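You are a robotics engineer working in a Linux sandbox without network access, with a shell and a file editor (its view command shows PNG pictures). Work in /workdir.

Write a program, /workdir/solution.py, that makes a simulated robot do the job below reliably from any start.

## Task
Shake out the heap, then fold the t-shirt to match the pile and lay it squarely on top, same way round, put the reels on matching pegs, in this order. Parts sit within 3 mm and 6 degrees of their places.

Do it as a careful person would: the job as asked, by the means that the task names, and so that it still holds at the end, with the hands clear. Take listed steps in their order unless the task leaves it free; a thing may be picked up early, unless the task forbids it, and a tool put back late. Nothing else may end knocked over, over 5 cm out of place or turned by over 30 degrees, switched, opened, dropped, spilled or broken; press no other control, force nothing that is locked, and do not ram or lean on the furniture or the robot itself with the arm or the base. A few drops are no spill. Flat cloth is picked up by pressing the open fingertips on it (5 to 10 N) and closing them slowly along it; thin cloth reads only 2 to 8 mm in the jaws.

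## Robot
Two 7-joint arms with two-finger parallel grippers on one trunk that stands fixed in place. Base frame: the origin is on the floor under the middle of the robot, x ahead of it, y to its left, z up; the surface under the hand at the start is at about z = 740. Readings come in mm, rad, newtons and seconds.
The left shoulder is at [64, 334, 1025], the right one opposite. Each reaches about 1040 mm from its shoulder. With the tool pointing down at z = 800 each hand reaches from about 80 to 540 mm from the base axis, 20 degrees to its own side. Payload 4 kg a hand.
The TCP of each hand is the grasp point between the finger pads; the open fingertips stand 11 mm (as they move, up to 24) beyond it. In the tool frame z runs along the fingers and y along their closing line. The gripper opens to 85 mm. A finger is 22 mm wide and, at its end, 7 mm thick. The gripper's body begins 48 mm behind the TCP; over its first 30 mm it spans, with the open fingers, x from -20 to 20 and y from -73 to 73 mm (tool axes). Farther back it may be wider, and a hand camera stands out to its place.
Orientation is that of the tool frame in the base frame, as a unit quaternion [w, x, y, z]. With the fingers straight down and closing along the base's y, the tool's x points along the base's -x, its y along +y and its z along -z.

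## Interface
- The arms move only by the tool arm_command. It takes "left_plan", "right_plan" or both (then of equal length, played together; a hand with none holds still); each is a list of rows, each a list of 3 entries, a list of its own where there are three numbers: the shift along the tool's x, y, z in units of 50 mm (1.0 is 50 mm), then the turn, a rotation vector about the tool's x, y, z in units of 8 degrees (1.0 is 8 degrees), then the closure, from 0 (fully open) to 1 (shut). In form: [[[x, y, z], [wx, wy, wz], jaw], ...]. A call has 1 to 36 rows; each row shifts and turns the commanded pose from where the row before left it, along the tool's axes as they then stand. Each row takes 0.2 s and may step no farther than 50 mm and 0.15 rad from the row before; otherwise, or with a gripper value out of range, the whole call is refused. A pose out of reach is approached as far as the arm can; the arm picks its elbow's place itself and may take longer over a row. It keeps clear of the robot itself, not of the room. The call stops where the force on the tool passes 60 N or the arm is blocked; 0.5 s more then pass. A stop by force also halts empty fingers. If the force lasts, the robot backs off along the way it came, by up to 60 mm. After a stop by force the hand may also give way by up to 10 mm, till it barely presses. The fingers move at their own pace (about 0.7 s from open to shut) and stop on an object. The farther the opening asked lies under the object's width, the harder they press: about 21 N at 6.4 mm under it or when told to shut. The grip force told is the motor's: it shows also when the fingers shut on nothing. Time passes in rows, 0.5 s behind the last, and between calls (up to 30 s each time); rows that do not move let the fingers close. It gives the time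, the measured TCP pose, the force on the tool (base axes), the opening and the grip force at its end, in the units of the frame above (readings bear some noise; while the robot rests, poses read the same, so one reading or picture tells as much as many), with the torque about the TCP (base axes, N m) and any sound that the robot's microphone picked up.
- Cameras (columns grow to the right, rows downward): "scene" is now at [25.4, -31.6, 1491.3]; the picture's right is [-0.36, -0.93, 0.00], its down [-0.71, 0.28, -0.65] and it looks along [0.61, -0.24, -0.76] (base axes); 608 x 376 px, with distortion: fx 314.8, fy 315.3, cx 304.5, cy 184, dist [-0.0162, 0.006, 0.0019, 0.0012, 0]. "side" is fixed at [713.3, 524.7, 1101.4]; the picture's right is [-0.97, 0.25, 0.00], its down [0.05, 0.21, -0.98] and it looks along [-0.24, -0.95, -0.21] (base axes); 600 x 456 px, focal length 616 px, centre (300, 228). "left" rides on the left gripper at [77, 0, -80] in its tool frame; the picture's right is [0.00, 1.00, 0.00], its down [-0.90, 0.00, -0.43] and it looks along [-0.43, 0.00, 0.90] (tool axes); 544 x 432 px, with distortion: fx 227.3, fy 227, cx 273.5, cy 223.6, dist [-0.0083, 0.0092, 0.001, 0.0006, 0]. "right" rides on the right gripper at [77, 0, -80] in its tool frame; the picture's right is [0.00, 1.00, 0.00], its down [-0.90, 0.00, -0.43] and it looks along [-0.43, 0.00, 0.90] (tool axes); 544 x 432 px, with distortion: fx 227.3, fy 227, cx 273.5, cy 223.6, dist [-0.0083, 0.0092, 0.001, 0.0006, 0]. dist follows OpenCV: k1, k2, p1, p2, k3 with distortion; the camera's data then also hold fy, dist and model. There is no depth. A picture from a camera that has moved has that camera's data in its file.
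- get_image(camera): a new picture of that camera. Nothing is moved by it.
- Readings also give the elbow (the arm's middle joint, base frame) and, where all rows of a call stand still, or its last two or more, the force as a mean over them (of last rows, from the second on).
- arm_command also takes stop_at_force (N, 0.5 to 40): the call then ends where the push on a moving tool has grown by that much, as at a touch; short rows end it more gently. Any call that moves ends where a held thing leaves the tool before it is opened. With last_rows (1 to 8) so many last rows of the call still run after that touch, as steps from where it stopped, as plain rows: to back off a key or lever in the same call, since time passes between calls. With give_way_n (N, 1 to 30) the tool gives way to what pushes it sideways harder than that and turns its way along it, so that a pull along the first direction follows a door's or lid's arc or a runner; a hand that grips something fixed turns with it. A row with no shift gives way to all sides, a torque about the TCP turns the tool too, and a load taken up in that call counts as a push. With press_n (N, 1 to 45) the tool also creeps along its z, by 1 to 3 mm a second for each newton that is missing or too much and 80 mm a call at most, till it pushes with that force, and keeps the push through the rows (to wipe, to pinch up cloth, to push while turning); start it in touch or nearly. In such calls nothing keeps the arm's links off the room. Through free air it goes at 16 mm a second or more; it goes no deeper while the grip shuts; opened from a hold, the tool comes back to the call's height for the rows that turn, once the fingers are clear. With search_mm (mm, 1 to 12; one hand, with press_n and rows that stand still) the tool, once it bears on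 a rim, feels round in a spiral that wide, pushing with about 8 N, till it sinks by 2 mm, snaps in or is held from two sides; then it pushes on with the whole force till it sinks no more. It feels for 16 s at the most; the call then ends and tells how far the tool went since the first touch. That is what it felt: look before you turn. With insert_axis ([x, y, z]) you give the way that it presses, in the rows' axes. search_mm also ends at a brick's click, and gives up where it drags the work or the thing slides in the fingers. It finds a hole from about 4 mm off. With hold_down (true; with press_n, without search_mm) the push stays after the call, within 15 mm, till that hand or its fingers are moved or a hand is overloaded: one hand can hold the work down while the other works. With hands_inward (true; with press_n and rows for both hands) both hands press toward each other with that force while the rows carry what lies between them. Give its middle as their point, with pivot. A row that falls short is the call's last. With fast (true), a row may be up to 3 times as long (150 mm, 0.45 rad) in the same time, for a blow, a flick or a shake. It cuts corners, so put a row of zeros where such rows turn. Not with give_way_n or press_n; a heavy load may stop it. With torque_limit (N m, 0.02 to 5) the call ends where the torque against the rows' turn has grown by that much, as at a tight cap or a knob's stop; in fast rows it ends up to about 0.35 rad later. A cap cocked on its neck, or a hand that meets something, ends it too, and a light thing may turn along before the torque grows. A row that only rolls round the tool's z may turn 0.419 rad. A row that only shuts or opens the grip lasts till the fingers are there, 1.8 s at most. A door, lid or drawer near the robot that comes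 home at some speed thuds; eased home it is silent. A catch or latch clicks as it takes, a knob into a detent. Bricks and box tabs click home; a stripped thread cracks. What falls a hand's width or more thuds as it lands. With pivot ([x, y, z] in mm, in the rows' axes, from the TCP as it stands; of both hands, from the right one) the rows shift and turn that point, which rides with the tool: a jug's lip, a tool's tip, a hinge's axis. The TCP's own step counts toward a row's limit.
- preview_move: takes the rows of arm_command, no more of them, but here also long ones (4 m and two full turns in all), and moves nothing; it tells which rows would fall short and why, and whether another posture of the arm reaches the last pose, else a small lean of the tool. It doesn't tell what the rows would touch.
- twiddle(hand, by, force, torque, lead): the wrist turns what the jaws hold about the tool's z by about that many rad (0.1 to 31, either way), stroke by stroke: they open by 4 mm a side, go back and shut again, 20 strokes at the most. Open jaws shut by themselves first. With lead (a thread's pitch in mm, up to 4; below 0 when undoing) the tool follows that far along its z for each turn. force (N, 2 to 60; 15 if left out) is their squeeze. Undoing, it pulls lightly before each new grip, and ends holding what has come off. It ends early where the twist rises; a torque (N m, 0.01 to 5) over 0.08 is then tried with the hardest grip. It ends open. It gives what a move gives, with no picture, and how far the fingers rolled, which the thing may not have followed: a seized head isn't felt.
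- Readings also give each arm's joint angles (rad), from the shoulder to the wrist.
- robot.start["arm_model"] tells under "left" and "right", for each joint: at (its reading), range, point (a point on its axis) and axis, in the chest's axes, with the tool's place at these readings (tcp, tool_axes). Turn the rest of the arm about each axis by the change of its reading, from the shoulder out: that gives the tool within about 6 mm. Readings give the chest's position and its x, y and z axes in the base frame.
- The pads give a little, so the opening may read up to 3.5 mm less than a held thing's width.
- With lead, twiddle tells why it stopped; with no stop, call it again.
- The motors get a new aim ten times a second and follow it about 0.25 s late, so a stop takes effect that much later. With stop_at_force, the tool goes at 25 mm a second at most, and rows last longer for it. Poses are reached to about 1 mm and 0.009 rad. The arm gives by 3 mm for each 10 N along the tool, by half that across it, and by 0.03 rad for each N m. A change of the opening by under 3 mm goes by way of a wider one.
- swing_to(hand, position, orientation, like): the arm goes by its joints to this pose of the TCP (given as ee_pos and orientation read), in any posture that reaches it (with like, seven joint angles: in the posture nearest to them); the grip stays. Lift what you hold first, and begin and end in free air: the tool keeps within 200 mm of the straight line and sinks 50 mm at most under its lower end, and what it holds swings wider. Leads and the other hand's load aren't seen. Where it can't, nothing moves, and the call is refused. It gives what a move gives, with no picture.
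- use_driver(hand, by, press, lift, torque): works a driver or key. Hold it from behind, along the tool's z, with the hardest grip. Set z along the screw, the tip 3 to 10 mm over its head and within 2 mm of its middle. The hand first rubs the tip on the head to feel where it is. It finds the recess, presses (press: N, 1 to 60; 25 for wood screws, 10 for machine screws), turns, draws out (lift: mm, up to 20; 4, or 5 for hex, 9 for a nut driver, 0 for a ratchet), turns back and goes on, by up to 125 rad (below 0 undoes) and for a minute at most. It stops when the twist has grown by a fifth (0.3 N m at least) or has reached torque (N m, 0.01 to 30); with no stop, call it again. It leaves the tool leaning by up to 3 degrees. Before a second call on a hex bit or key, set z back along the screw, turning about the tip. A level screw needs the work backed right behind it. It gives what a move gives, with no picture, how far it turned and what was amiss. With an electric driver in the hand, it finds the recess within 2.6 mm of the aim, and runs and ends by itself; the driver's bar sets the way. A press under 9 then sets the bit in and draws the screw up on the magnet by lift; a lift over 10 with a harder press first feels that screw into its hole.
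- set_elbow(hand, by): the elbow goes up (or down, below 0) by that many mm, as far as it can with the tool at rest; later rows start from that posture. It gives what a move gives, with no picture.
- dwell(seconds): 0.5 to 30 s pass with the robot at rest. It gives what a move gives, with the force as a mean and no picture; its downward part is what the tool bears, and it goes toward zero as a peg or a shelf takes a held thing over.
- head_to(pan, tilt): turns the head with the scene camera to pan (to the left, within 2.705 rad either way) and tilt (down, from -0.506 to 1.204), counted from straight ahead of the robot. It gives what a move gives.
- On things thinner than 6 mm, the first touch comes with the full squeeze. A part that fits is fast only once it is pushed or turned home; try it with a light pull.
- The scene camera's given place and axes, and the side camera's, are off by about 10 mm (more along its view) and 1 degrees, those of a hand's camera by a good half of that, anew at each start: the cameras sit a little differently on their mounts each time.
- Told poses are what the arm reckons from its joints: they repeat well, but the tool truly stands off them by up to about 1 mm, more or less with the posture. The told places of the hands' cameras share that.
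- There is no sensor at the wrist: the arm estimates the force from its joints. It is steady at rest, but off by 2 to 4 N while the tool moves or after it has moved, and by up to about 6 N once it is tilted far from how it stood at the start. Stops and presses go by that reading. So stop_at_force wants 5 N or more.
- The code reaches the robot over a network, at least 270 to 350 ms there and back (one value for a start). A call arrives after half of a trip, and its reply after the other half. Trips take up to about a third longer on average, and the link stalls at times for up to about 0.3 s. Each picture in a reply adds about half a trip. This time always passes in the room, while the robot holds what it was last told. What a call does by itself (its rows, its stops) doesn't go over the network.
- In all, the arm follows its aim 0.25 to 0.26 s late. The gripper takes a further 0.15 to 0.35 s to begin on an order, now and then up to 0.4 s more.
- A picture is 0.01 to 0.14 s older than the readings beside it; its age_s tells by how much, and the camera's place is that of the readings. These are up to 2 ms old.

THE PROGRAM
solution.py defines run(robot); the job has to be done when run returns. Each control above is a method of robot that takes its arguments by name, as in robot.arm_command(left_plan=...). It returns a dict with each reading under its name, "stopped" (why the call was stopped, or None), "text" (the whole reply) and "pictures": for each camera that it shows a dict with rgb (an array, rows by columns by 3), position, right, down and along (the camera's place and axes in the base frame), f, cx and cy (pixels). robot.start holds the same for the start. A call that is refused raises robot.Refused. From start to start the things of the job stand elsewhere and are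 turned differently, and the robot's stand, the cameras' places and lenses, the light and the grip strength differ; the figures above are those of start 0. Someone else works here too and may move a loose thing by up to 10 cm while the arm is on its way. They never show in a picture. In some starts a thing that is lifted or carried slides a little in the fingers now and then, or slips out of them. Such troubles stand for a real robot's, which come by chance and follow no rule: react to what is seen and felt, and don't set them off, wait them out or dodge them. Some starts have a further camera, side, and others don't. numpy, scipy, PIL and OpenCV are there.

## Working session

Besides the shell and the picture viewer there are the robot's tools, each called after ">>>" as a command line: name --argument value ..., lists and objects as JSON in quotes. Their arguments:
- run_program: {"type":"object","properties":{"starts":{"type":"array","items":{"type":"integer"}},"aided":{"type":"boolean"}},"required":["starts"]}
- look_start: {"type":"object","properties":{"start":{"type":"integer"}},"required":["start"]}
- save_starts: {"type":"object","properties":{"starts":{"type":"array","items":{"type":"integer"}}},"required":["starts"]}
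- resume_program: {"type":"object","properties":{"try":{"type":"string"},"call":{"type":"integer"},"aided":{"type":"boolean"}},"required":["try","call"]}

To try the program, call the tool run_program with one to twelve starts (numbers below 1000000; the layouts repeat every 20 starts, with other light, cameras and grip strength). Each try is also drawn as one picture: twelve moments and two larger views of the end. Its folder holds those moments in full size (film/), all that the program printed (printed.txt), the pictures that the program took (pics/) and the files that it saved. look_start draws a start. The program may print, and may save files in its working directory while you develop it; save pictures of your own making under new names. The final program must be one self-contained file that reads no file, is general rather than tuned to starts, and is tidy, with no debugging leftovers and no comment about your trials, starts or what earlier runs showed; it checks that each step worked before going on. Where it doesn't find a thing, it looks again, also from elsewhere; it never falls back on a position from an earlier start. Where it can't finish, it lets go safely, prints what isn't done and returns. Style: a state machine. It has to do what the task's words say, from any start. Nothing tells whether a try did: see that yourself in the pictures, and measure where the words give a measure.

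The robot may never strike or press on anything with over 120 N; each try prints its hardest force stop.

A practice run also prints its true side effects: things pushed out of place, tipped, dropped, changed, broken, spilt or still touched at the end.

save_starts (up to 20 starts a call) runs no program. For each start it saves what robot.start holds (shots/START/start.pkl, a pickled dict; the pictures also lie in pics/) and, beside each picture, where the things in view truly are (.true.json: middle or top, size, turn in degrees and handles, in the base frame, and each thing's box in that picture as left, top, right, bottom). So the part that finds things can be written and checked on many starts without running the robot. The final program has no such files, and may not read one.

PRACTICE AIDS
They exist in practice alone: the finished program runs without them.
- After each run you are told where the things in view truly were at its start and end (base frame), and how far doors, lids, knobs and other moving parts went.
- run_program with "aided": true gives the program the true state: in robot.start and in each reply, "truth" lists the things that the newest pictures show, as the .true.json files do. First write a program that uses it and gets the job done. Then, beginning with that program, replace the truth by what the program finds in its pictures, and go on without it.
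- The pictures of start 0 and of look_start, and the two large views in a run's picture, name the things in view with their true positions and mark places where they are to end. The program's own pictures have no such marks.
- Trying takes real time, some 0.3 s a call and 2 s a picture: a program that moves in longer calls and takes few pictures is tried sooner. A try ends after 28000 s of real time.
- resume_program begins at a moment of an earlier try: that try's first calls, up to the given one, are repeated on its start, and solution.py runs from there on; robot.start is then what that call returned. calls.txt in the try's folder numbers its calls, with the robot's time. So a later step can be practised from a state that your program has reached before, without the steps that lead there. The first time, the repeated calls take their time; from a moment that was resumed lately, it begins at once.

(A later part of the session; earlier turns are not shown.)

View /workdir/v/m_scene0.png

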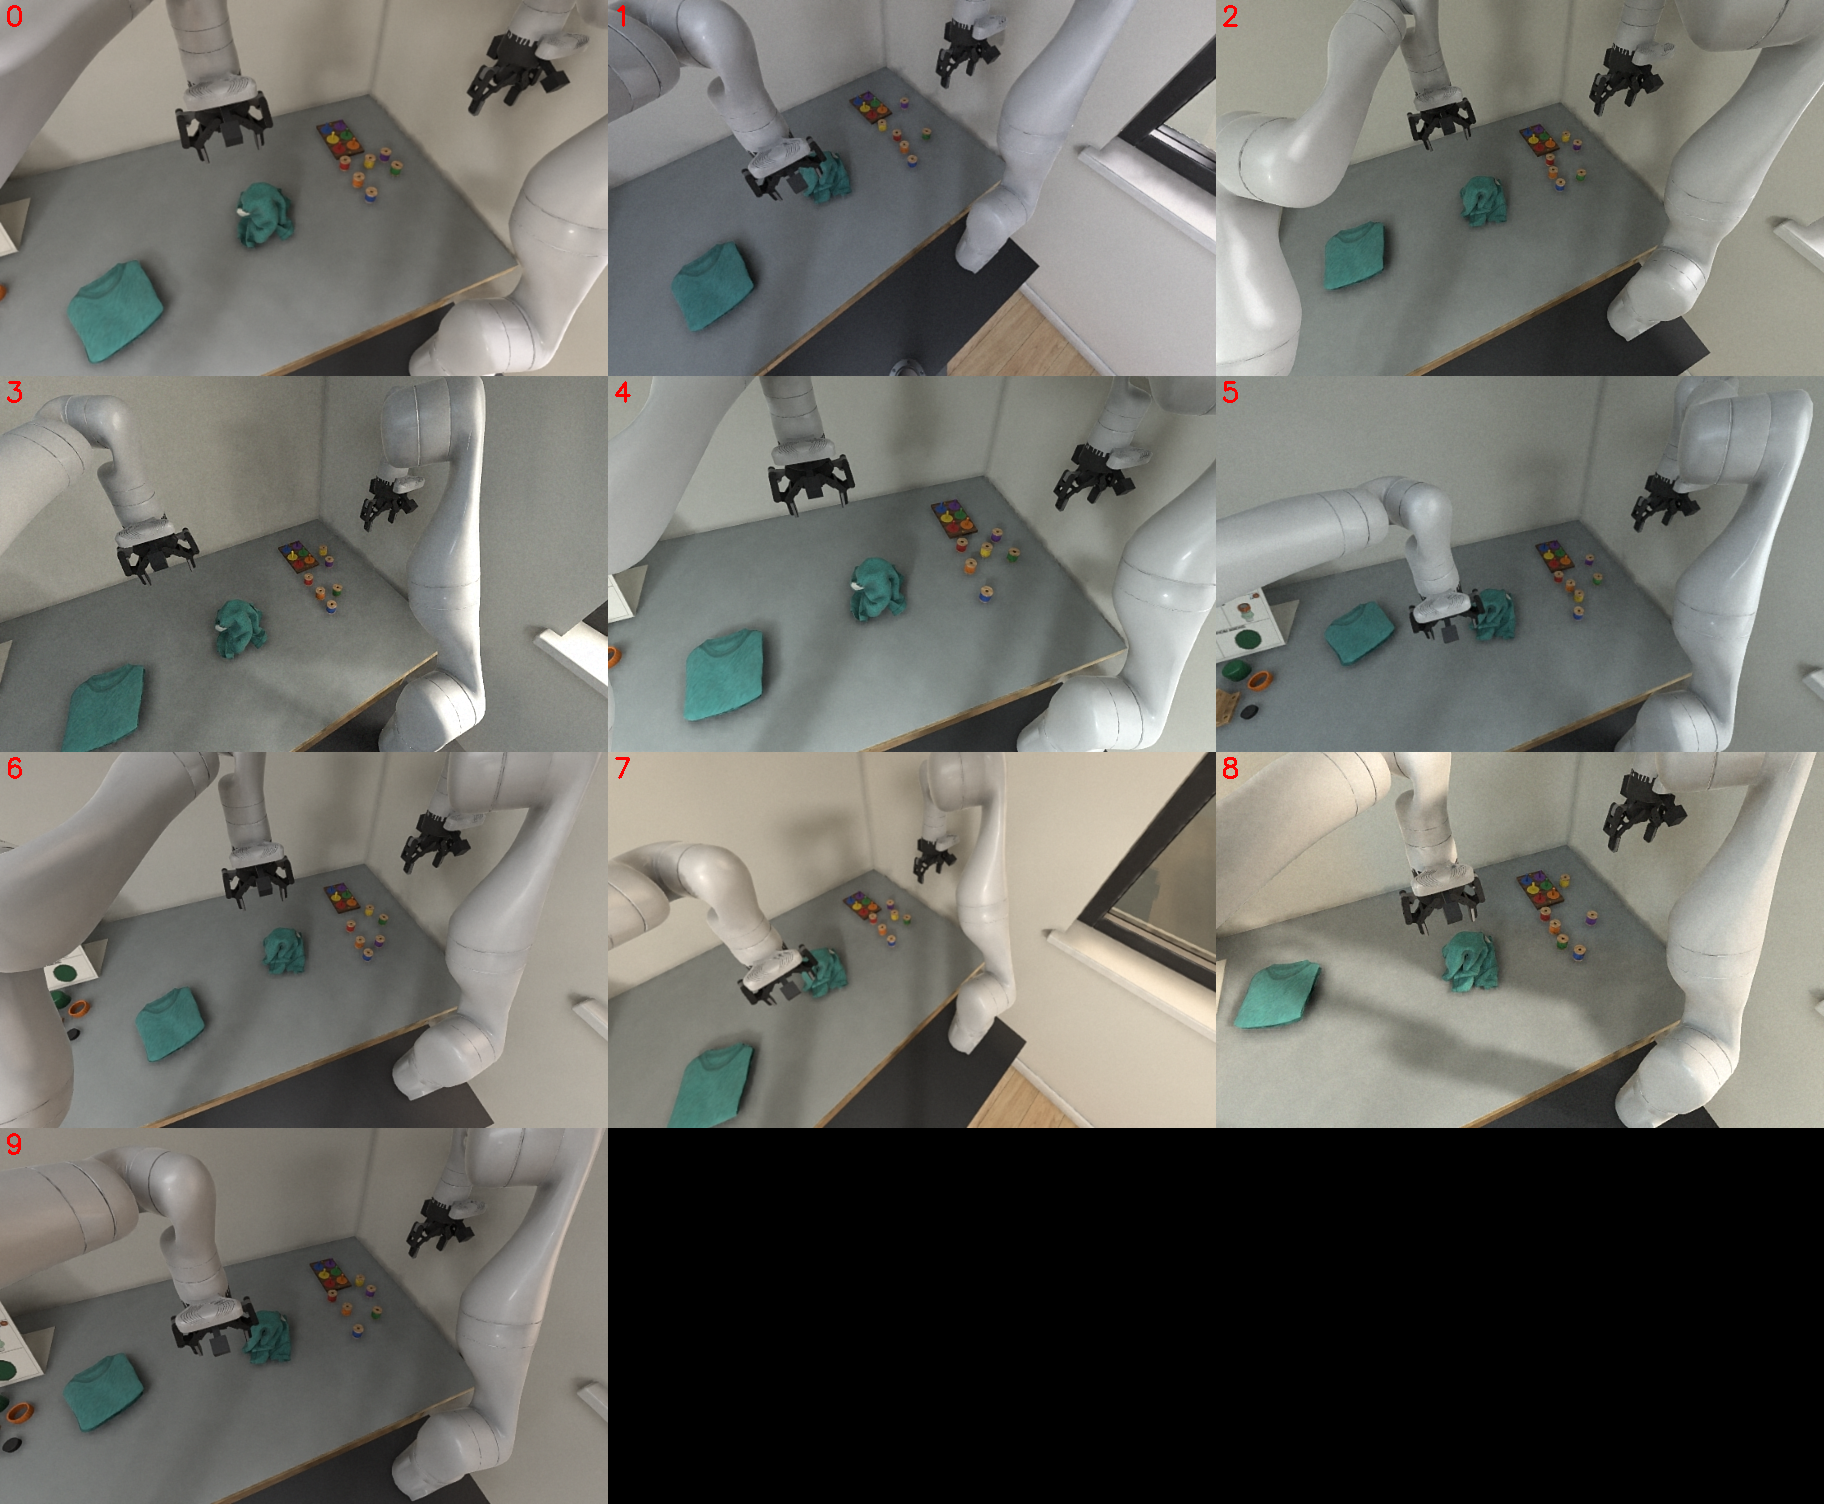

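View /workdir/v/m_scene1.png

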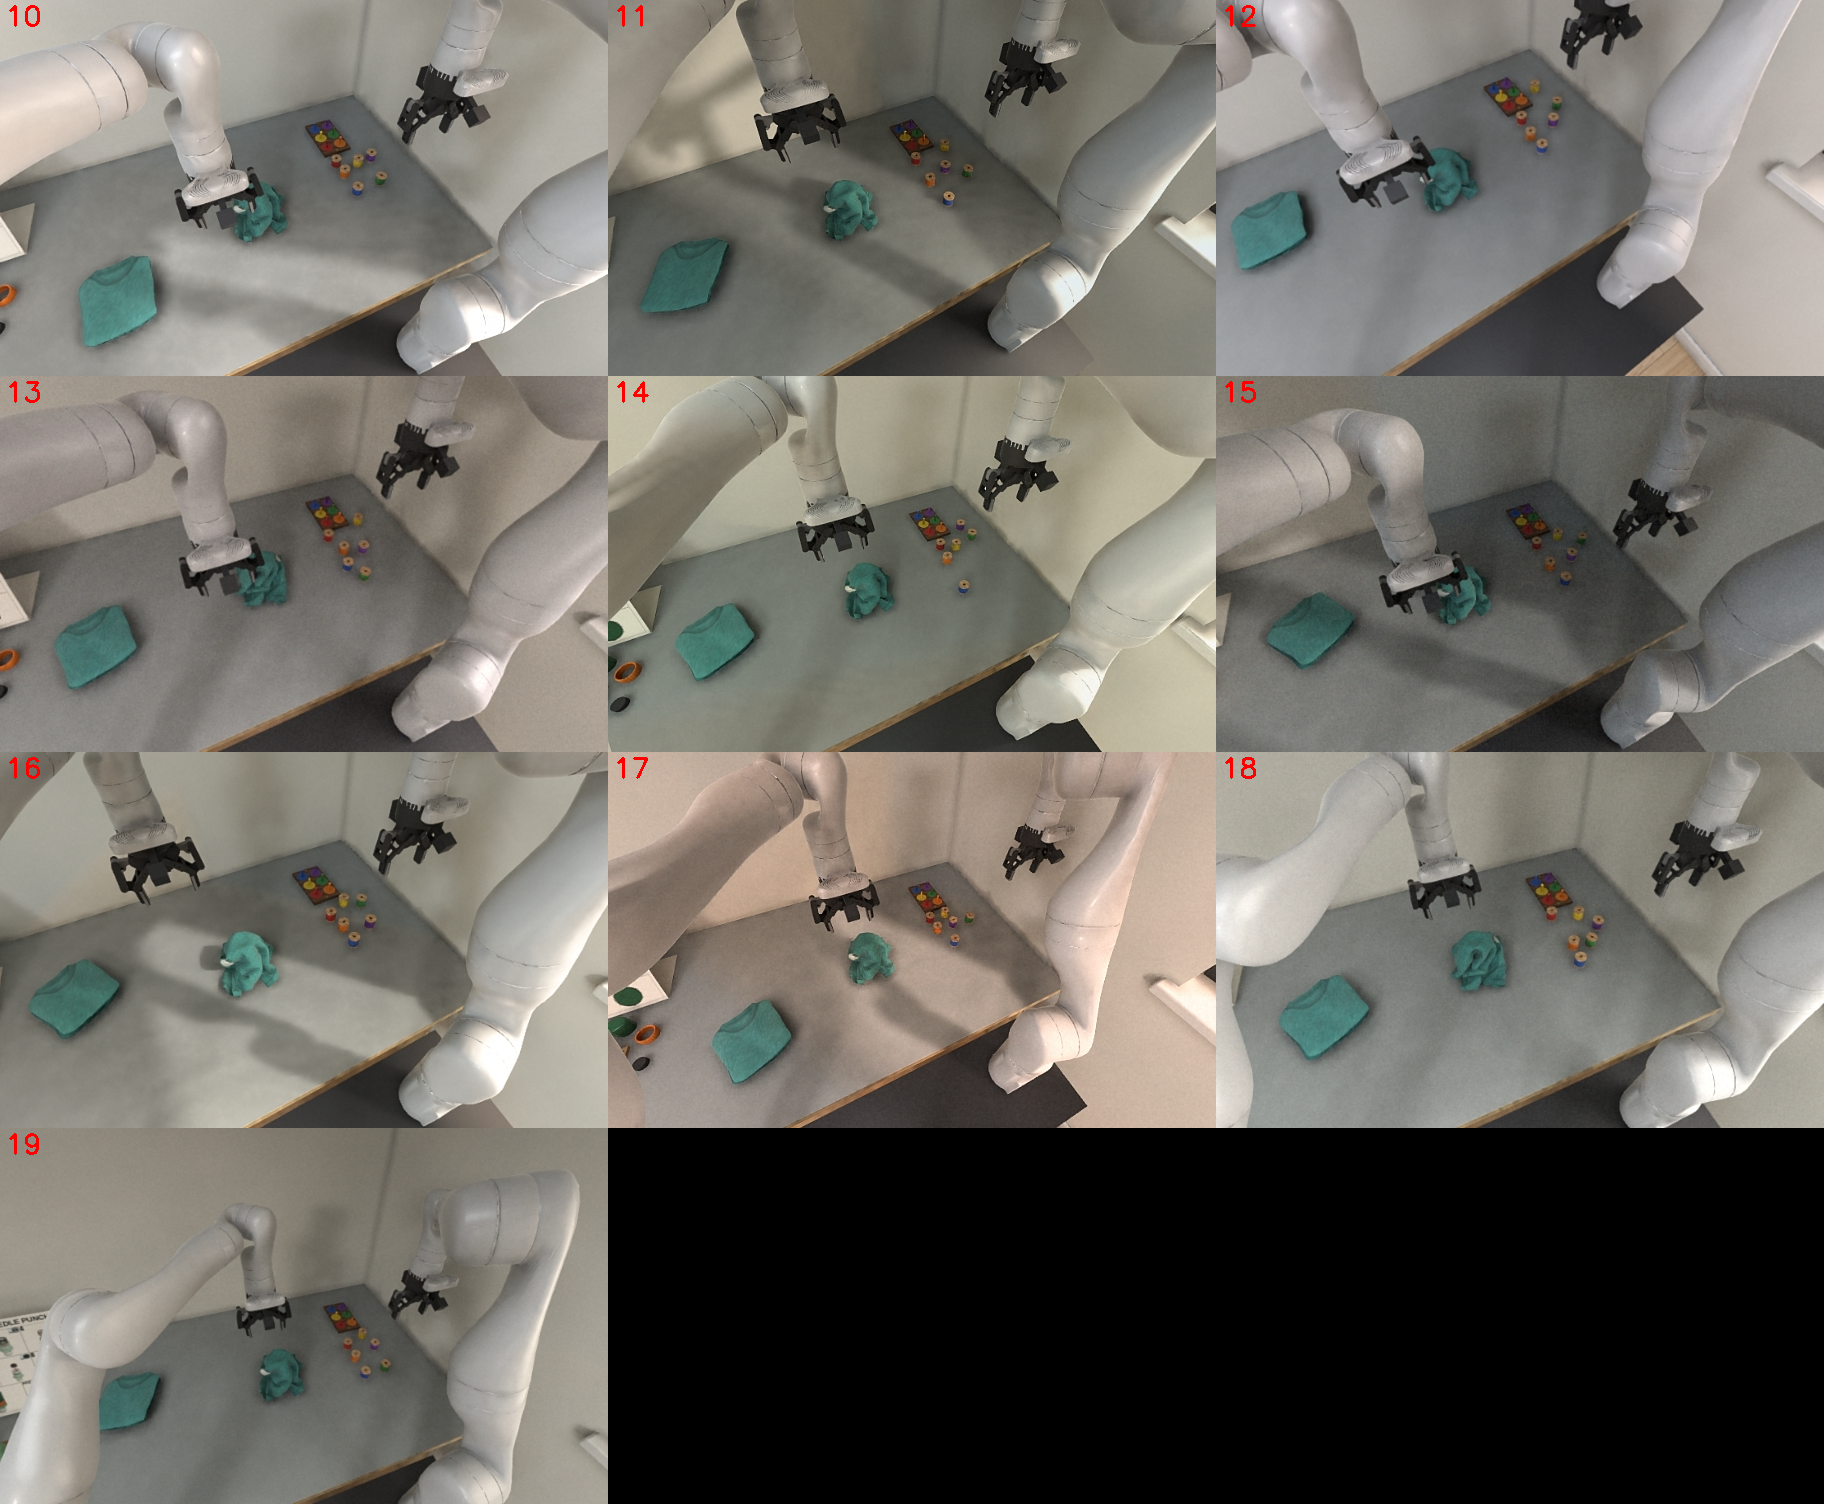

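```bash
cd /workdir; cat > dev/t.py <<'E'
import pickle, numpy as np, cv2, json
for i in range(20):
    d=pickle.load(open(f'shots/{i}/start.pkl','rb'))
    T={}
    for c in d['pictures']:
        for t in json.load(open(f'shots/{i}/pics/000_{c}.true.json'))['things']: T[t['name']]=t
    for n,t in T.items():
        if 'shirt' in n: print(i,{k:v for k,v in t.items() if k not in('box','corners','name')})
    if i<6: print({c:(p['rgb'].shape,p['f'],p.get('dist'),p['position']) for c,p in d['pictures'].items()})
ims=[]
for i,c in [(0,'left'),(6,'left'),(0,'side'),(6,'side')]:
    d=pickle.load(open(f'shots/{i}/start.pkl','rb'))
    b=[t for t in json.load(open(f'shots/{i}/pics/000_{c}.true.json'))['things'] if 'mended' in t['name']][0]['box']
    cx,cy=(b[0]+b[2])//2,(b[1]+b[3])//2; r=int(max(b[2]-b[0],b[3]-b[1])*0.6)
    im=cv2.getRectSubPix(d['pictures'][c]['rgb'][:,:,::-1].copy(),(2*r,2*r),(cx,cy))
    ims.append(cv2.resize(im,(400,400),interpolation=cv2.INTER_CUBIC))
cv2.imwrite('v/a.png',np.hstack(ims))
E
python3 dev/t.py
```

```text
0 {'centre': [557.0, -112.0, 773.0], 'top_z': 852.0, 'own_corners': [[459.0, -138.0, 742.0], [550.0, -150.0, 742.0], [630.0, -179.0, 743.0], [516.0, -44.0, 744.0]], 'lies_open': 0.22, 'neck': [659.0, -78.0, 749.0]}
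{'scene': ((376, 608, 3), 314.8, array([-0.0162,  0.006 ,  0.0019,  0.0012,  0.    ]), array([  25.4,  -31.6, 1491.3])), 'right': ((432, 544, 3), 227.3, array([-0.0083,  0.0092,  0.001 ,  0.0006,  0.    ]), array([ 327.6, -592.5, 1179.6])), 'left': ((432, 544, 3), 227.3, array([-0.0083,  0.0092,  0.001 ,  0.0006,  0.    ]), array([ 377.2,  -67.7, 1190.1])), 'side': ((456, 600, 3), 615.9, None, array([ 713.3,  524.7, 1101.4]))}
1 {'centre': [563.0, -127.0, 773.0], 'top_z': 852.0, 'own_corners': [[661.0, -102.0, 742.0], [570.0, -90.0, 742.0], [490.0, -60.0, 743.0], [604.0, -196.0, 744.0]], 'lies_open': 0.22, 'neck': [461.0, -161.0, 749.0]}
1 {'centre': [443.0, 280.0, 750.0], 'size': [180.0, 199.0, 20.0], 'yaw': -89.0, 'tilt': 0, 'foot_top_z': [737.0, 762.0]}
{'scene': ((376, 608, 3), 253.8, array([-0.0162,  0.006 ,  0.0019,  0.0012,  0.    ]), array([   5. ,  -46.9, 1478.9])), 'right': ((432, 544, 3), 227.3, array([-0.0083,  0.0092,  0.001 ,  0.0006,  0.    ]), array([ 308. , -516.9, 1151.1])), 'left': ((432, 544, 3), 227.3, array([-0.0083,  0.0092,  0.001 ,  0.0006,  0.    ]), array([ 295.8,  -41.6, 1102.9])), 'side': ((456, 600, 3), 614.2, None, array([ 754.5,  517.6, 1105.9]))}
2 {'centre': [563.0, -127.0, 773.0], 'top_z': 852.0, 'own_corners': [[661.0, -102.0, 742.0], [570.0, -90.0, 742.0], [490.0, -60.0, 743.0], [604.0, -196.0, 744.0]], 'lies_open': 0.22, 'neck': [461.0, -161.0, 749.0]}
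{'scene': ((376, 608, 3), 264.2, array([-0.0162,  0.006 ,  0.0019,  0.0012,  0.    ]), array([  23. ,  -37.7, 1491.5])), 'right': ((432, 544, 3), 227.3, array([-0.0083,  0.0092,  0.001 ,  0.0006,  0.    ]), array([ 349.4, -464.2, 1193.7])), 'left': ((432, 544, 3), 227.3, array([-0.0083,  0.0092,  0.001 ,  0.0006,  0.    ]), array([ 463.4,  -68.7, 1147.9])), 'side': ((456, 600, 3), 626.4, None, array([ 562. ,  522.5, 1112.6]))}
3 {'centre': [557.0, -112.0, 773.0], 'top_z': 852.0, 'own_corners': [[459.0, -138.0, 742.0], [550.0, -150.0, 742.0], [630.0, -179.0, 743.0], [516.0, -44.0, 744.0]], 'lies_open': 0.22, 'neck': [659.0, -78.0, 749.0]}
3 {'centre': [501.0, 265.0, 750.0], 'size': [180.0, 199.0, 20.0], 'yaw': -100.0, 'tilt': 0, 'foot_top_z': [737.0, 762.0]}
{'scene': ((376, 608, 3), 262.2, array([-0.0162,  0.006 ,  0.0019,  0.0012,  0.    ]), array([  25.7,  -46.7, 1501.7])), 'right': ((432, 544, 3), 227.3, array([-0.0083,  0.0092,  0.001 ,  0.0006,  0.    ]), array([ 406. , -573.4, 1124.2])), 'left': ((432, 544, 3), 227.3, array([-0.0083,  0.0092,  0.001 ,  0.0006,  0.    ]), array([4.6610e+02, 2.0000e-01, 1.1494e+03])), 'side': ((456, 600, 3), 570.2, None, array([ 833.2,  445.5, 1266.3]))}
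4 {'centre': [557.0, -112.0, 773.0], 'top_z': 852.0, 'own_corners': [[459.0, -138.0, 742.0], [550.0, -150.0, 742.0], [630.0, -179.0, 743.0], [516.0, -44.0, 744.0]], 'lies_open': 0.22, 'neck': [659.0, -78.0, 749.0]}
{'scene': ((376, 608, 3), 313.9, array([-0.0162,  0.006 ,  0.0019,  0.0012,  0.    ]), array([  25.8,  -29.6, 1490.7])), 'right': ((432, 544, 3), 227.3, array([-0.0083,  0.0092,  0.001 ,  0.0006,  0.    ]), array([ 380.6, -597. , 1102.3])), 'left': ((432, 544, 3), 227.3, array([-0.0083,  0.0092,  0.001 ,  0.0006,  0.    ]), array([ 465.3,  -19.4, 1170.7])), 'side': ((456, 600, 3), 626.4, None, array([ 391.6,  518.4, 1154.6]))}
5 {'centre': [563.0, -128.0, 773.0], 'top_z': 852.0, 'own_corners': [[661.0, -102.0, 742.0], [570.0, -90.0, 742.0], [490.0, -61.0, 743.0], [604.0, -196.0, 744.0]], 'lies_open': 0.22, 'neck': [461.0, -162.0, 749.0]}
{'scene': ((376, 608, 3), 270.7, array([-0.0162,  0.006 ,  0.0019,  0.0012,  0.    ]), array([  34.8,  -33.6, 1496.3])), 'right': ((432, 544, 3), 227.3, array([-0.0083,  0.0092,  0.001 ,  0.0006,  0.    ]), array([ 389.1, -573.9, 1164.4])), 'left': ((432, 544, 3), 227.3, array([-0.0083,  0.0092,  0.001 ,  0.0006,  0.    ]), array([ 299.4,   -3.8, 1087.7])), 'side': ((456, 600, 3), 626.4, None, array([ 353.7,  511.6, 1065. ]))}
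6 {'centre': [563.0, -128.0, 773.0], 'top_z': 852.0, 'own_corners': [[661.0, -102.0, 742.0], [570.0, -90.0, 742.0], [490.0, -61.0, 743.0], [604.0, -196.0, 744.0]], 'lies_open': 0.22, 'neck': [461.0, -162.0, 749.0]}
7 {'centre': [563.0, -127.0, 773.0], 'top_z': 852.0, 'own_corners': [[661.0, -102.0, 742.0], [570.0, -90.0, 742.0], [490.0, -60.0, 743.0], [604.0, -196.0, 744.0]], 'lies_open': 0.22, 'neck': [461.0, -161.0, 749.0]}
7 {'centre': [443.0, 272.0, 750.0], 'size': [180.0, 199.0, 20.0], 'yaw': -122.0, 'tilt': 0, 'foot_top_z': [737.0, 762.0]}
8 {'centre': [563.0, -127.0, 773.0], 'top_z': 852.0, 'own_corners': [[661.0, -102.0, 742.0], [570.0, -90.0, 742.0], [490.0, -60.0, 743.0], [604.0, -196.0, 744.0]], 'lies_open': 0.22, 'neck': [461.0, -161.0, 749.0]}
9 {'centre': [563.0, -128.0, 773.0], 'top_z': 852.0, 'own_corners': [[661.0, -102.0, 742.0], [570.0, -90.0, 742.0], [490.0, -61.0, 743.0], [604.0, -196.0, 744.0]], 'lies_open': 0.22, 'neck': [461.0, -162.0, 749.0]}
10 {'centre': [557.0, -112.0, 773.0], 'top_z': 852.0, 'own_corners': [[459.0, -138.0, 742.0], [550.0, -150.0, 742.0], [630.0, -179.0, 743.0], [516.0, -44.0, 744.0]], 'lies_open': 0.22, 'neck': [659.0, -78.0, 749.0]}
10 {'centre': [447.0, 290.0, 750.0], 'size': [180.0, 199.0, 20.0], 'yaw': -88.0, 'tilt': 0, 'foot_top_z': [737.0, 762.0]}
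11 {'centre': [557.0, -112.0, 773.0], 'top_z': 852.0, 'own_corners': [[459.0, -138.0, 742.0], [550.0, -150.0, 742.0], [630.0, -179.0, 743.0], [516.0, -44.0, 744.0]], 'lies_open': 0.22, 'neck': [659.0, -78.0, 749.0]}
12 {'centre': [557.0, -112.0, 773.0], 'top_z': 852.0, 'own_corners': [[459.0, -138.0, 742.0], [550.0, -150.0, 742.0], [630.0, -179.0, 743.0], [516.0, -44.0, 744.0]], 'lies_open': 0.22, 'neck': [659.0, -78.0, 749.0]}
13 {'centre': [563.0, -127.0, 773.0], 'top_z': 852.0, 'own_corners': [[661.0, -102.0, 742.0], [570.0, -90.0, 742.0], [490.0, -60.0, 743.0], [604.0, -196.0, 744.0]], 'lies_open': 0.22, 'neck': [461.0, -161.0, 749.0]}
14 {'centre': [557.0, -112.0, 773.0], 'top_z': 852.0, 'own_corners': [[459.0, -138.0, 742.0], [550.0, -150.0, 742.0], [630.0, -179.0, 743.0], [516.0, -44.0, 744.0]], 'lies_open': 0.22, 'neck': [659.0, -78.0, 749.0]}
15 {'centre': [557.0, -112.0, 773.0], 'top_z': 852.0, 'own_corners': [[459.0, -138.0, 742.0], [550.0, -150.0, 742.0], [630.0, -179.0, 743.0], [516.0, -44.0, 744.0]], 'lies_open': 0.22, 'neck': [659.0, -78.0, 749.0]}
16 {'centre': [557.0, -112.0, 773.0], 'top_z': 852.0, 'own_corners': [[459.0, -138.0, 742.0], [550.0, -150.0, 742.0], [630.0, -179.0, 743.0], [516.0, -44.0, 744.0]], 'lies_open': 0.22, 'neck': [659.0, -78.0, 749.0]}
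17 {'centre': [557.0, -112.0, 773.0], 'top_z': 852.0, 'own_corners': [[459.0, -138.0, 742.0], [550.0, -150.0, 742.0], [630.0, -179.0, 743.0], [516.0, -44.0, 744.0]], 'lies_open': 0.22, 'neck': [659.0, -78.0, 749.0]}
18 {'centre': [563.0, -127.0, 773.0], 'top_z': 852.0, 'own_corners': [[661.0, -102.0, 742.0], [570.0, -90.0, 742.0], [490.0, -60.0, 743.0], [604.0, -196.0, 744.0]], 'lies_open': 0.22, 'neck': [461.0, -161.0, 749.0]}
18 {'centre': [552.0, 294.0, 770.0], 'size': [180.0, 199.0, 20.0], 'yaw': -60.0, 'tilt': 0, 'foot_top_z': [760.0, 781.0]}
19 {'centre': [557.0, -112.0, 773.0], 'top_z': 852.0, 'own_corners': [[459.0, -138.0, 742.0], [550.0, -150.0, 742.0], [630.0, -179.0, 743.0], [516.0, -44.0, 744.0]], 'lies_open': 0.22, 'neck': [659.0, -78.0, 749.0]}
```

View /workdir/v/a.png

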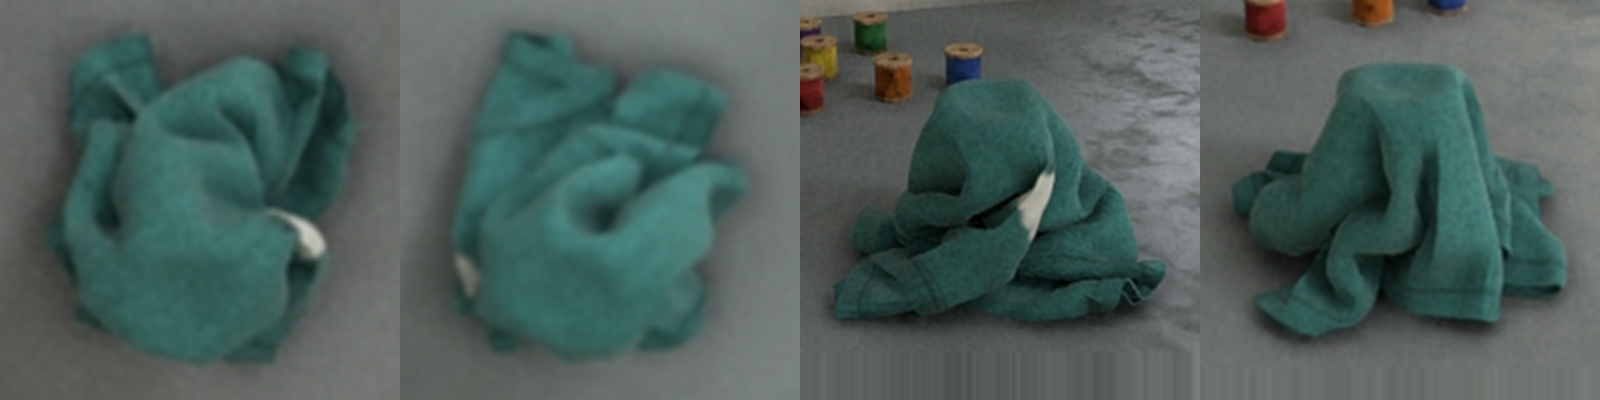

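>>> look_start --start 18

```text
clock: 0.0
left_ee_pos: [537.2, -76.9, 1006.8]
left_orientation: [-0.001, -0.001, 1.0, 0.0]
left_contact_force: [0.0, 0.0, 0.0]
left_ft_torque: [0.0, 0.0, 0.0]
left_grip_width: 85.3
left_gripper_force: 0.1
left_joint angles: [0.726, 0.84, 0.07, 0.698, -0.052, 1.607, 2.459]
left_elbow: [298.0, 126.1, 1306.1]
right_ee_pos: [364.9, -536.3, 1059.9]
right_orientation: [0.0, -0.001, 1.0, 0.0]
right_contact_force: [0.0, 0.0, 0.0]
right_ft_torque: [0.0, 0.0, 0.0]
right_grip_width: 85.3
right_gripper_force: 0.0
right_joint angles: [-0.209, 0.15, 0.459, 1.663, -0.068, 1.346, -2.461]
right_elbow: [123.0, -349.0, 1440.0]
chest position: [-0.1, 0.0, 1024.6]
chest axes: [[1.0, 0.0004, 0.0], [-0.0004, 1.0, 0.0], [0.0, 0.0, 1.0]]
head pan, tilt: [-0.377, 0.855]
pictures: runs/002_start18/pics/000_scene.png, runs/002_start18/pics/000_right.png, runs/002_start18/pics/000_left.png, runs/002_start18/pics/000_side.png
```

```bash
cd /workdir; cat > solution.py <<'E'
import os, time, numpy as np
from scipy.spatial.transform import Rotation as Rot
def pose(r,h):
    q=r[h+'_orientation']; return np.array(r[h+'_ee_pos'],float), Rot.from_quat([q[1],q[2],q[3],q[0]])
def rows(p0,R0,p1,R1,jaw,step=45,n=None):
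    rv=(R0.inv()*R1).as_rotvec()
    n=n or max(1,int(np.ceil(max(np.linalg.norm(p1-p0)/step,np.linalg.norm(rv)/0.14))))
    out=[]
    for i in range(n):
        R=R0*Rot.from_rotvec(rv*i/n)
        out.append([list(R.inv().apply((p1-p0)/n)/50),list(np.degrees(rv/n)/8),jaw])
    return out
def run(robot):
    print(os.getcwd(), os.listdir('.'), os.path.exists('/workdir/dev'))
    r=robot.start
    D=Rot.from_quat([0,1,0,0])
    def go(h,p,R,jaw,**k):
        nonlocal r
        t=time.time()
        r=robot.arm_command(**{h+'_plan':rows(*pose(r,h),np.array(p,float),R,jaw,k.pop('step',45))},**k)
        print(round(time.time()-t,1),r['clock'],r[h+'_ee_pos'],r[h+'_grip_width'],r[h+'_contact_force'],r['stopped'],list(r['pictures']))
    def pic(*cs):
        for c in cs:
            t=time.time(); x=robot.get_image(camera=c); print('pic',c,round(time.time()-t,1),list(x.keys()))
    go('left',[557,-112,900],D,0)
    print(r['text']); print(r.keys()); print(r.get('truth'))
    go('left',[557,-112,810],D,0)
    go('left',[557,-112,810],D,1)
    go('left',[557,-112,1300],D,1)
    print(r['text'])
    r=robot.head_to(pan=-0.2,tilt=0.75)
    print(r['text'])
    pic('scene','side')
    print(robot.preview_move(right_plan=rows(*pose(r,'right'),np.array([557,-300,900.]),D,0))['text'])
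    go('left',[450,-100,1400],D,1)
    pic('scene','side')
    r=robot.head_to(pan=0.6,tilt=0.85)
    pic('scene')
    r=robot.head_to(pan=1.4,tilt=0.85)
    pic('scene')
E
```

```text
(no output)
```

>>> run_program --starts '[0]' --aided true

```text
start 0: the program ran to its end; ended at 21 s after 15 calls; force stops 0; side effects: mended tee is still touched; picture: runs/003_start0/film.png
truly, at the start (base frame, mm): mended teal t-shirt middle [557.0, -112.0, 773.0], its own corners (two of the hem, then the upper outer ends) [[459.0, -138.0, 742.0], [550.0, -150.0, 742.0], [630.0, -179.0, 743.0], [516.0, -44.0, 744.0]], the middle of its top edge [659.0, -78.0, 749.0], 22% lying open; blue darning wool reel middle [502.0, -425.0, 758.0], turned -102.0 degrees; green darning wool reel middle [568.0, -550.0, 758.0], turned -92.0 degrees; orange darning wool reel middle [568.0, -418.0, 758.0], turned -93.0 degrees; purple darning wool reel middle [633.0, -549.0, 758.0], turned -72.0 degrees; red darning wool reel middle [646.0, -410.0, 758.0], turned -92.0 degrees; yellow darning wool reel middle [625.0, -487.0, 758.0], turned -106.0 degrees
truly, at the end (base frame, mm): mended teal t-shirt middle [539.0, -112.0, 955.0], its own corners (two of the hem, then the upper outer ends) [[537.0, -167.0, 848.0], [541.0, -110.0, 933.0], [617.0, -111.0, 897.0], [456.0, -114.0, 812.0]], the middle of its top edge [601.0, -82.0, 905.0], 14% lying open; blue darning wool reel middle [502.0, -425.0, 758.0], turned -102.0 degrees; green darning wool reel middle [568.0, -550.0, 758.0], turned -92.0 degrees; orange darning wool reel middle [568.0, -418.0, 758.0], turned -93.0 degrees; purple darning wool reel middle [633.0, -549.0, 758.0], turned -72.0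 degrees; red darning wool reel middle [646.0, -410.0, 758.0], turned -92.0 degrees; yellow darning wool reel middle [625.0, -487.0, 758.0], turned -106.0 degrees
 'centre': [428.0, 285.0, 750.0], 'size': [180.0, 199.0, 20.0], 'yaw': -70.0, 'tilt': 0, 'foot_top_z': [737.0, 762.0]}]
3.3 3.3 [557.1, -113.1, 810.6] 85.2 [-0.8, -0.8, 0.5] None []
7.7 4.8 [557.0, -112.1, 809.5] 44.4 [-1.0, -0.5, 0.2] None []
17.2 7.2 [554.9, -112.1, 1032.3] 6.8 [-1.1, -0.4, -0.2] None []
clock: 7.2
left_ee_pos: [554.9, -112.1, 1032.3]
left_orientation: [0.003, 0.001, 1.0, 0.001]
left_contact_force: [-1.1, -0.4, -0.2]
left_ft_torque: [0.04, -0.17, -0.06]
left_grip_width: 6.8
left_gripper_force: 13.2
left_joint angles: [0.73, 1.107, 0.038, 0.042, -0.033, 1.991, 2.417]
left_elbow: [343.9, 82.9, 1212.8]
left hand out of reach, approached as far as the arm can: row 6 (row 6: joint 4 at its end (1 is at the shoulder); short by 43.0 mm and 0.0 rad)
right_ee_pos: [404.5, -593.5, 1099.4]
right_orientation: [0.0, 0.0, 1.0, 0.0]
right_contact_force: [0.2, 0.9, 0.0]
right_ft_torque: [-0.12, 0.07, -0.04]
right_grip_width: 85.2
right_gripper_force: 0.1
right_joint angles: [-0.311, 0.3, 0.494, 1.356, -0.141, 1.52, -2.349]
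right_elbow: [178.7, -375.1, 1426.1]
left joints allow a turn about the tool's z of: [0.524, -5.411]
chest position: [0.0, 0.1, 1024.9]
chest axes: [[1.0, 0.0, 0.0], [0.0, 1.0, 0.0], [0.0, 0.0, 1.0]]
head pan, tilt: [-0.372, 0.862]
clock: 8.7
left_ee_pos: [554.9, -112.0, 1032.0]
left_orientation: [0.003, 0.001, 1.0, 0.001]
left_contact_force: [-1.1, -0.3, -0.2]
left_ft_torque: [0.08, -0.12, -0.04]
left_grip_width: 6.8
left_gripper_force: 13.5
left_joint angles: [0.73, 1.107, 0.038, 0.042, -0.031, 1.991, 2.417]
left_elbow: [343.9, 82.9, 1212.8]
right_ee_pos: [404.6, -593.5, 1099.3]
right_orientation: [0.0, 0.0, 1.0, 0.0]
right_contact_force: [0.2, 1.0, -0.1]
right_ft_torque: [-0.14, 0.07, -0.04]
right_grip_width: 85.2
right_gripper_force: 0.0
right_joint angles: [-0.311, 0.3, 0.494, 1.356, -0.141, 1.52, -2.349]
right_elbow: [178.7, -375.1, 1426.1]
chest position: [0.0, 0.1, 1024.9]
chest axes: [[1.0, 0.0, 0.0], [0.0, 1.0, 0.0], [0.0, 0.0, 1.0]]
head pan, tilt: [-0.201, 0.752]
pic scene 2.9 ['stopped', 'text', 'taken', 'truth', 'pictures']
pic side 3.0 ['stopped', 'text', 'taken', 'truth', 'pictures']
every row is in reach
20.5 14.9 [548.2, -110.2, 1051.1] 6.8 [-0.8, -1.6, 0.7] None []
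pic scene 3.2 ['stopped', 'text', 'taken', 'truth', 'pictures']
pic side 3.3 ['stopped', 'text', 'taken', 'truth', 'pictures']
pic scene 2.5 ['stopped', 'text', 'taken', 'truth', 'pictures']
pic scene 2.9 ['stopped', 'text', 'taken', 'truth', 'pictures']
```

```bash
cd /workdir; ls -R runs/003_start0; head -c 5000 runs/003_start0/printed.txt; cat runs/003_start0/calls.txt
```

```text
runs/003_start0:
calls.txt
film
film.png
pics
printed.txt
solution.py

runs/003_start0/film:
00_0s.png
01_7s.png
02_7s.png
03_9s.png
04_15s.png
05_15s.png
06_15s.png
07_15s.png
08_18s.png
09_20s.png
10_20s.png
11_21s.png

runs/003_start0/pics:
000_left.json
000_left.png
000_right.json
000_right.png
000_scene.json
000_scene.png
000_side.json
000_side.png
007_scene.json
007_scene.png
008_side.json
008_side.png
012_scene.json
012_scene.png
013_side.json
013_side.png
015_scene.json
015_scene.png
017_scene.json
017_scene.png
/workdir/runs/003_start0 ['.link', 'solution.py', 'printed.txt', 'pics'] True
1.5 2.0 [557.6, -111.4, 899.7] 85.2 [-0.7, -0.4, -0.3] None []
clock: 2.0
left_ee_pos: [557.6, -111.4, 899.7]
left_orientation: [-0.001, 0.0, 1.0, 0.0]
left_contact_force: [-0.7, -0.4, -0.3]
left_ft_torque: [0.12, -0.07, 0.22]
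left_grip_width: 85.2
left_gripper_force: 0.0
left_joint angles: [0.74, 0.998, 0.056, 0.71, -0.047, 1.435, 2.438]
left_elbow: [325.0, 95.1, 1252.1]
right_ee_pos: [404.5, -593.5, 1099.4]
right_orientation: [0.0, 0.0, 1.0, 0.0]
right_contact_force: [0.0, 0.2, 0.0]
right_ft_torque: [-0.09, 0.09, -0.05]
right_grip_width: 85.2
right_gripper_force: 0.1
right_joint angles: [-0.311, 0.3, 0.492, 1.356, -0.141, 1.518, -2.349]
right_elbow: [178.7, -375.1, 1426.1]
left joints allow a turn about the tool's z of: [0.698, -5.76]
chest position: [0.0, 0.1, 1024.9]
chest axes: [[1.0, 0.0, 0.0], [0.0, 1.0, 0.0], [0.0, 0.0, 1.0]]
head pan, tilt: [-0.372, 0.862]
dict_keys(['stopped', 'text', 'clock', 'left_ee_pos', 'left_orientation', 'left_contact_force', 'left_ft_torque', 'left_grip_width', 'left_gripper_force', 'left_joint angles', 'left_elbow', 'right_ee_pos', 'right_orientation', 'right_contact_force', 'right_ft_torque', 'right_grip_width', 'right_gripper_force', 'right_joint angles', 'right_elbow', "left joints allow a turn about the tool's z of", 'chest position', 'chest axes', 'head pan, tilt', 'truth', 'pictures'])
[{'name': 'mended teal t-shirt', 'centre': [557.0, -112.0, 773.0], 'corners': [[469.0, -169.0, 748.0], [625.0, -191.0, 751.0], [661.0, -71.0, 743.0], [484.0, -36.0, 745.0]], 'top_z': 852.0, 'own_corners': [[459.0, -138.0, 742.0], [550.0, -150.0, 742.0], [630.0, -179.0, 743.0], [516.0, -44.0, 744.0]], 'lies_open': 0.22, 'neck': [659.0, -78.0, 749.0]}, {'name': 'blue darning wool reel', 'centre': [502.0, -425.0, 758.0], 'size': [34.0, 34.0, 36.0], 'yaw': -102.0, 'tilt': 0, 'foot_top_z': [740.0, 776.0]}, {'name': 'green darning wool reel', 'centre': [568.0, -550.0, 758.0], 'size': [34.0, 34.0, 36.0], 'yaw': -92.0, 'tilt': 0, 'foot_top_z': [740.0, 776.0]}, {'name': 'orange darning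 wool reel', 'centre': [568.0, -418.0, 758.0], 'size': [34.0, 34.0, 36.0], 'yaw': -93.0, 'tilt': 0, 'foot_top_z': [740.0, 776.0]}, {'name': 'purple darning wool reel', 'centre': [633.0, -549.0, 758.0], 'size': [34.0, 34.0, 36.0], 'yaw': -72.0, 'tilt': 0, 'foot_top_z': [740.0, 776.0]}, {'name': 'red darning wool reel', 'centre': [646.0, -410.0, 758.0], 'size': [34.0, 34.0, 36.0], 'yaw': -92.0, 'tilt': 0, 'foot_top_z': [740.0, 776.0]}, {'name': 'yellow darning wool reel', 'centre': [625.0, -487.0, 758.0], 'size': [34.0, 34.0, 36.0], 'yaw': -106.0, 'tilt': 0, 'foot_top_z': [740.0, 776.0]}, {'name': 'folded teal t-shirt', 'centre': [426.0, 275.0, 770.0], 'size': [180.0, 199.0, 20.0], 'yaw': -67.0, 'tilt': 0, 'foot_top_z': [760.0, 781.0]}, {'name': 'folded teal t-shirt', 'centre': [428.0, 285.0, 750.0], 'size': [180.0, 199.0, 20.0], 'yaw': -70.0, 'tilt': 0, 'foot_top_z': [737.0, 762.0]}]
3.3 3.3 [557.1, -113.1, 810.6] 85.2 [-0.8, -0.8, 0.5] None []
7.7 4.8 [557.0, -112.1, 809.5] 44.4 [-1.0, -0.5, 0.2] None []
17.2 7.2 [554.9, -112.1, 1032.3] 6.8 [-1.1, -0.4, -0.2] None []
clock: 7.2
left_ee_pos: [554.9, -112.1, 1032.3]
left_orientation: [0.003, 0.001, 1.0, 0.001]
left_contact_force: [-1.1, -0.4, -0.2]
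left_ft_torque: [0.04, -0.17, -0.06]
left_grip_width: 6.8
left_gripper_force: 13.2
left_joint angles: [0.73, 1.107, 0.038, 0.042, -0.033, 1.991, 2.417]
left_elbow: [343.9, 82.9, 1212.8]
left hand out of reach, approached as far as the arm can: row 6 (row 6: joint 4 at its end (1 is at the shoulder); short by 43.0 mm and 0.0 rad)
right_ee_pos: [404.5, -593.5, 1099.4]
right_orientation: [0.0, 0.0, 1.0, 0.0]
right_contact_force: [0.2, 0.9, 0.0]
right_ft_torque: [-0.12, 0.07, -0.04]
right_grip_width: 85.2
right_gripper_force: 0.1
right_joint angles: [-0.311, 0.3, 0.494, 1.356, -0.141, 1.52, -2.349]
right_elbow: [178.7, -375.1, 1426.1]
left joints allow a turn about the tool's z of: [0.524, -5.411]
chest position: [0.0, 0.1, 1024.9]
chest axes: [[1.0, 0.0, 0.0], [0.0, 1.0, 0.0], [0.0, 0.0, 1.0]]
head pan, tilt: [-0.372, 0.862]
clock: 8.7
left_ee_pos: [554.9, -112.0, 1032.0]
left_orientation: [0.003, 0.001, 1.0, 0.001]
left_contact_force: [-1.1, -0.3, -0.2]
left_ft_torque: [0.08, -0.12, -0.04]
left_grip_width: 6.8
left_gripper_force: 13.5
left_joint angles: [0.73, 1.107, 0.038, 0.042, -0.031, 1.991, 2.417]
left_elbow: [343.9, 82.9, 1212.8]
right_ee_pos: [404.6, -593.5, 1099.3]
right_orientation: [0.0, 0.0, 1.0, 0.0]
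right_contact_force: [0.2, 1.0, -0.1]
right_ft_torque: [-0.14, 0.07, -0.04]
right_grip_width: 85.2
right_gripper_force: 0.0
right_joint angles: [-0.311, 0.3, 0.494, 1.356, -0.141, 1.52, -2.349]
right_elbow: [178.7, -375.1, 1426.1]
chest position: [0.0, 0.1, 1024.9]
chest axes: [[1.0, 0.0, 0.0], [0.0, 1.0, 0.0], [0.0, 0.0, 1.0]]
head pan, tilt: [-0.201, 0.752]
pic scene 2.9 ['stopped', 'text', 'taken', 'truth', 'pictures']
pic side 3.0 ['s1 2.0 s arm_command
2 3.3 s arm_command
3 4.8 s arm_command
4 7.2 s arm_command
5 8.7 s head_to
6 9.0 s get_image
7 9.5 s get_image
8 10.0 s preview_move
9 14.9 s arm_command
10 15.3 s get_image
11 15.8 s get_image
12 17.8 s head_to
13 18.1 s get_image
14 20.1 s head_to
15 20.5 s get_image
```

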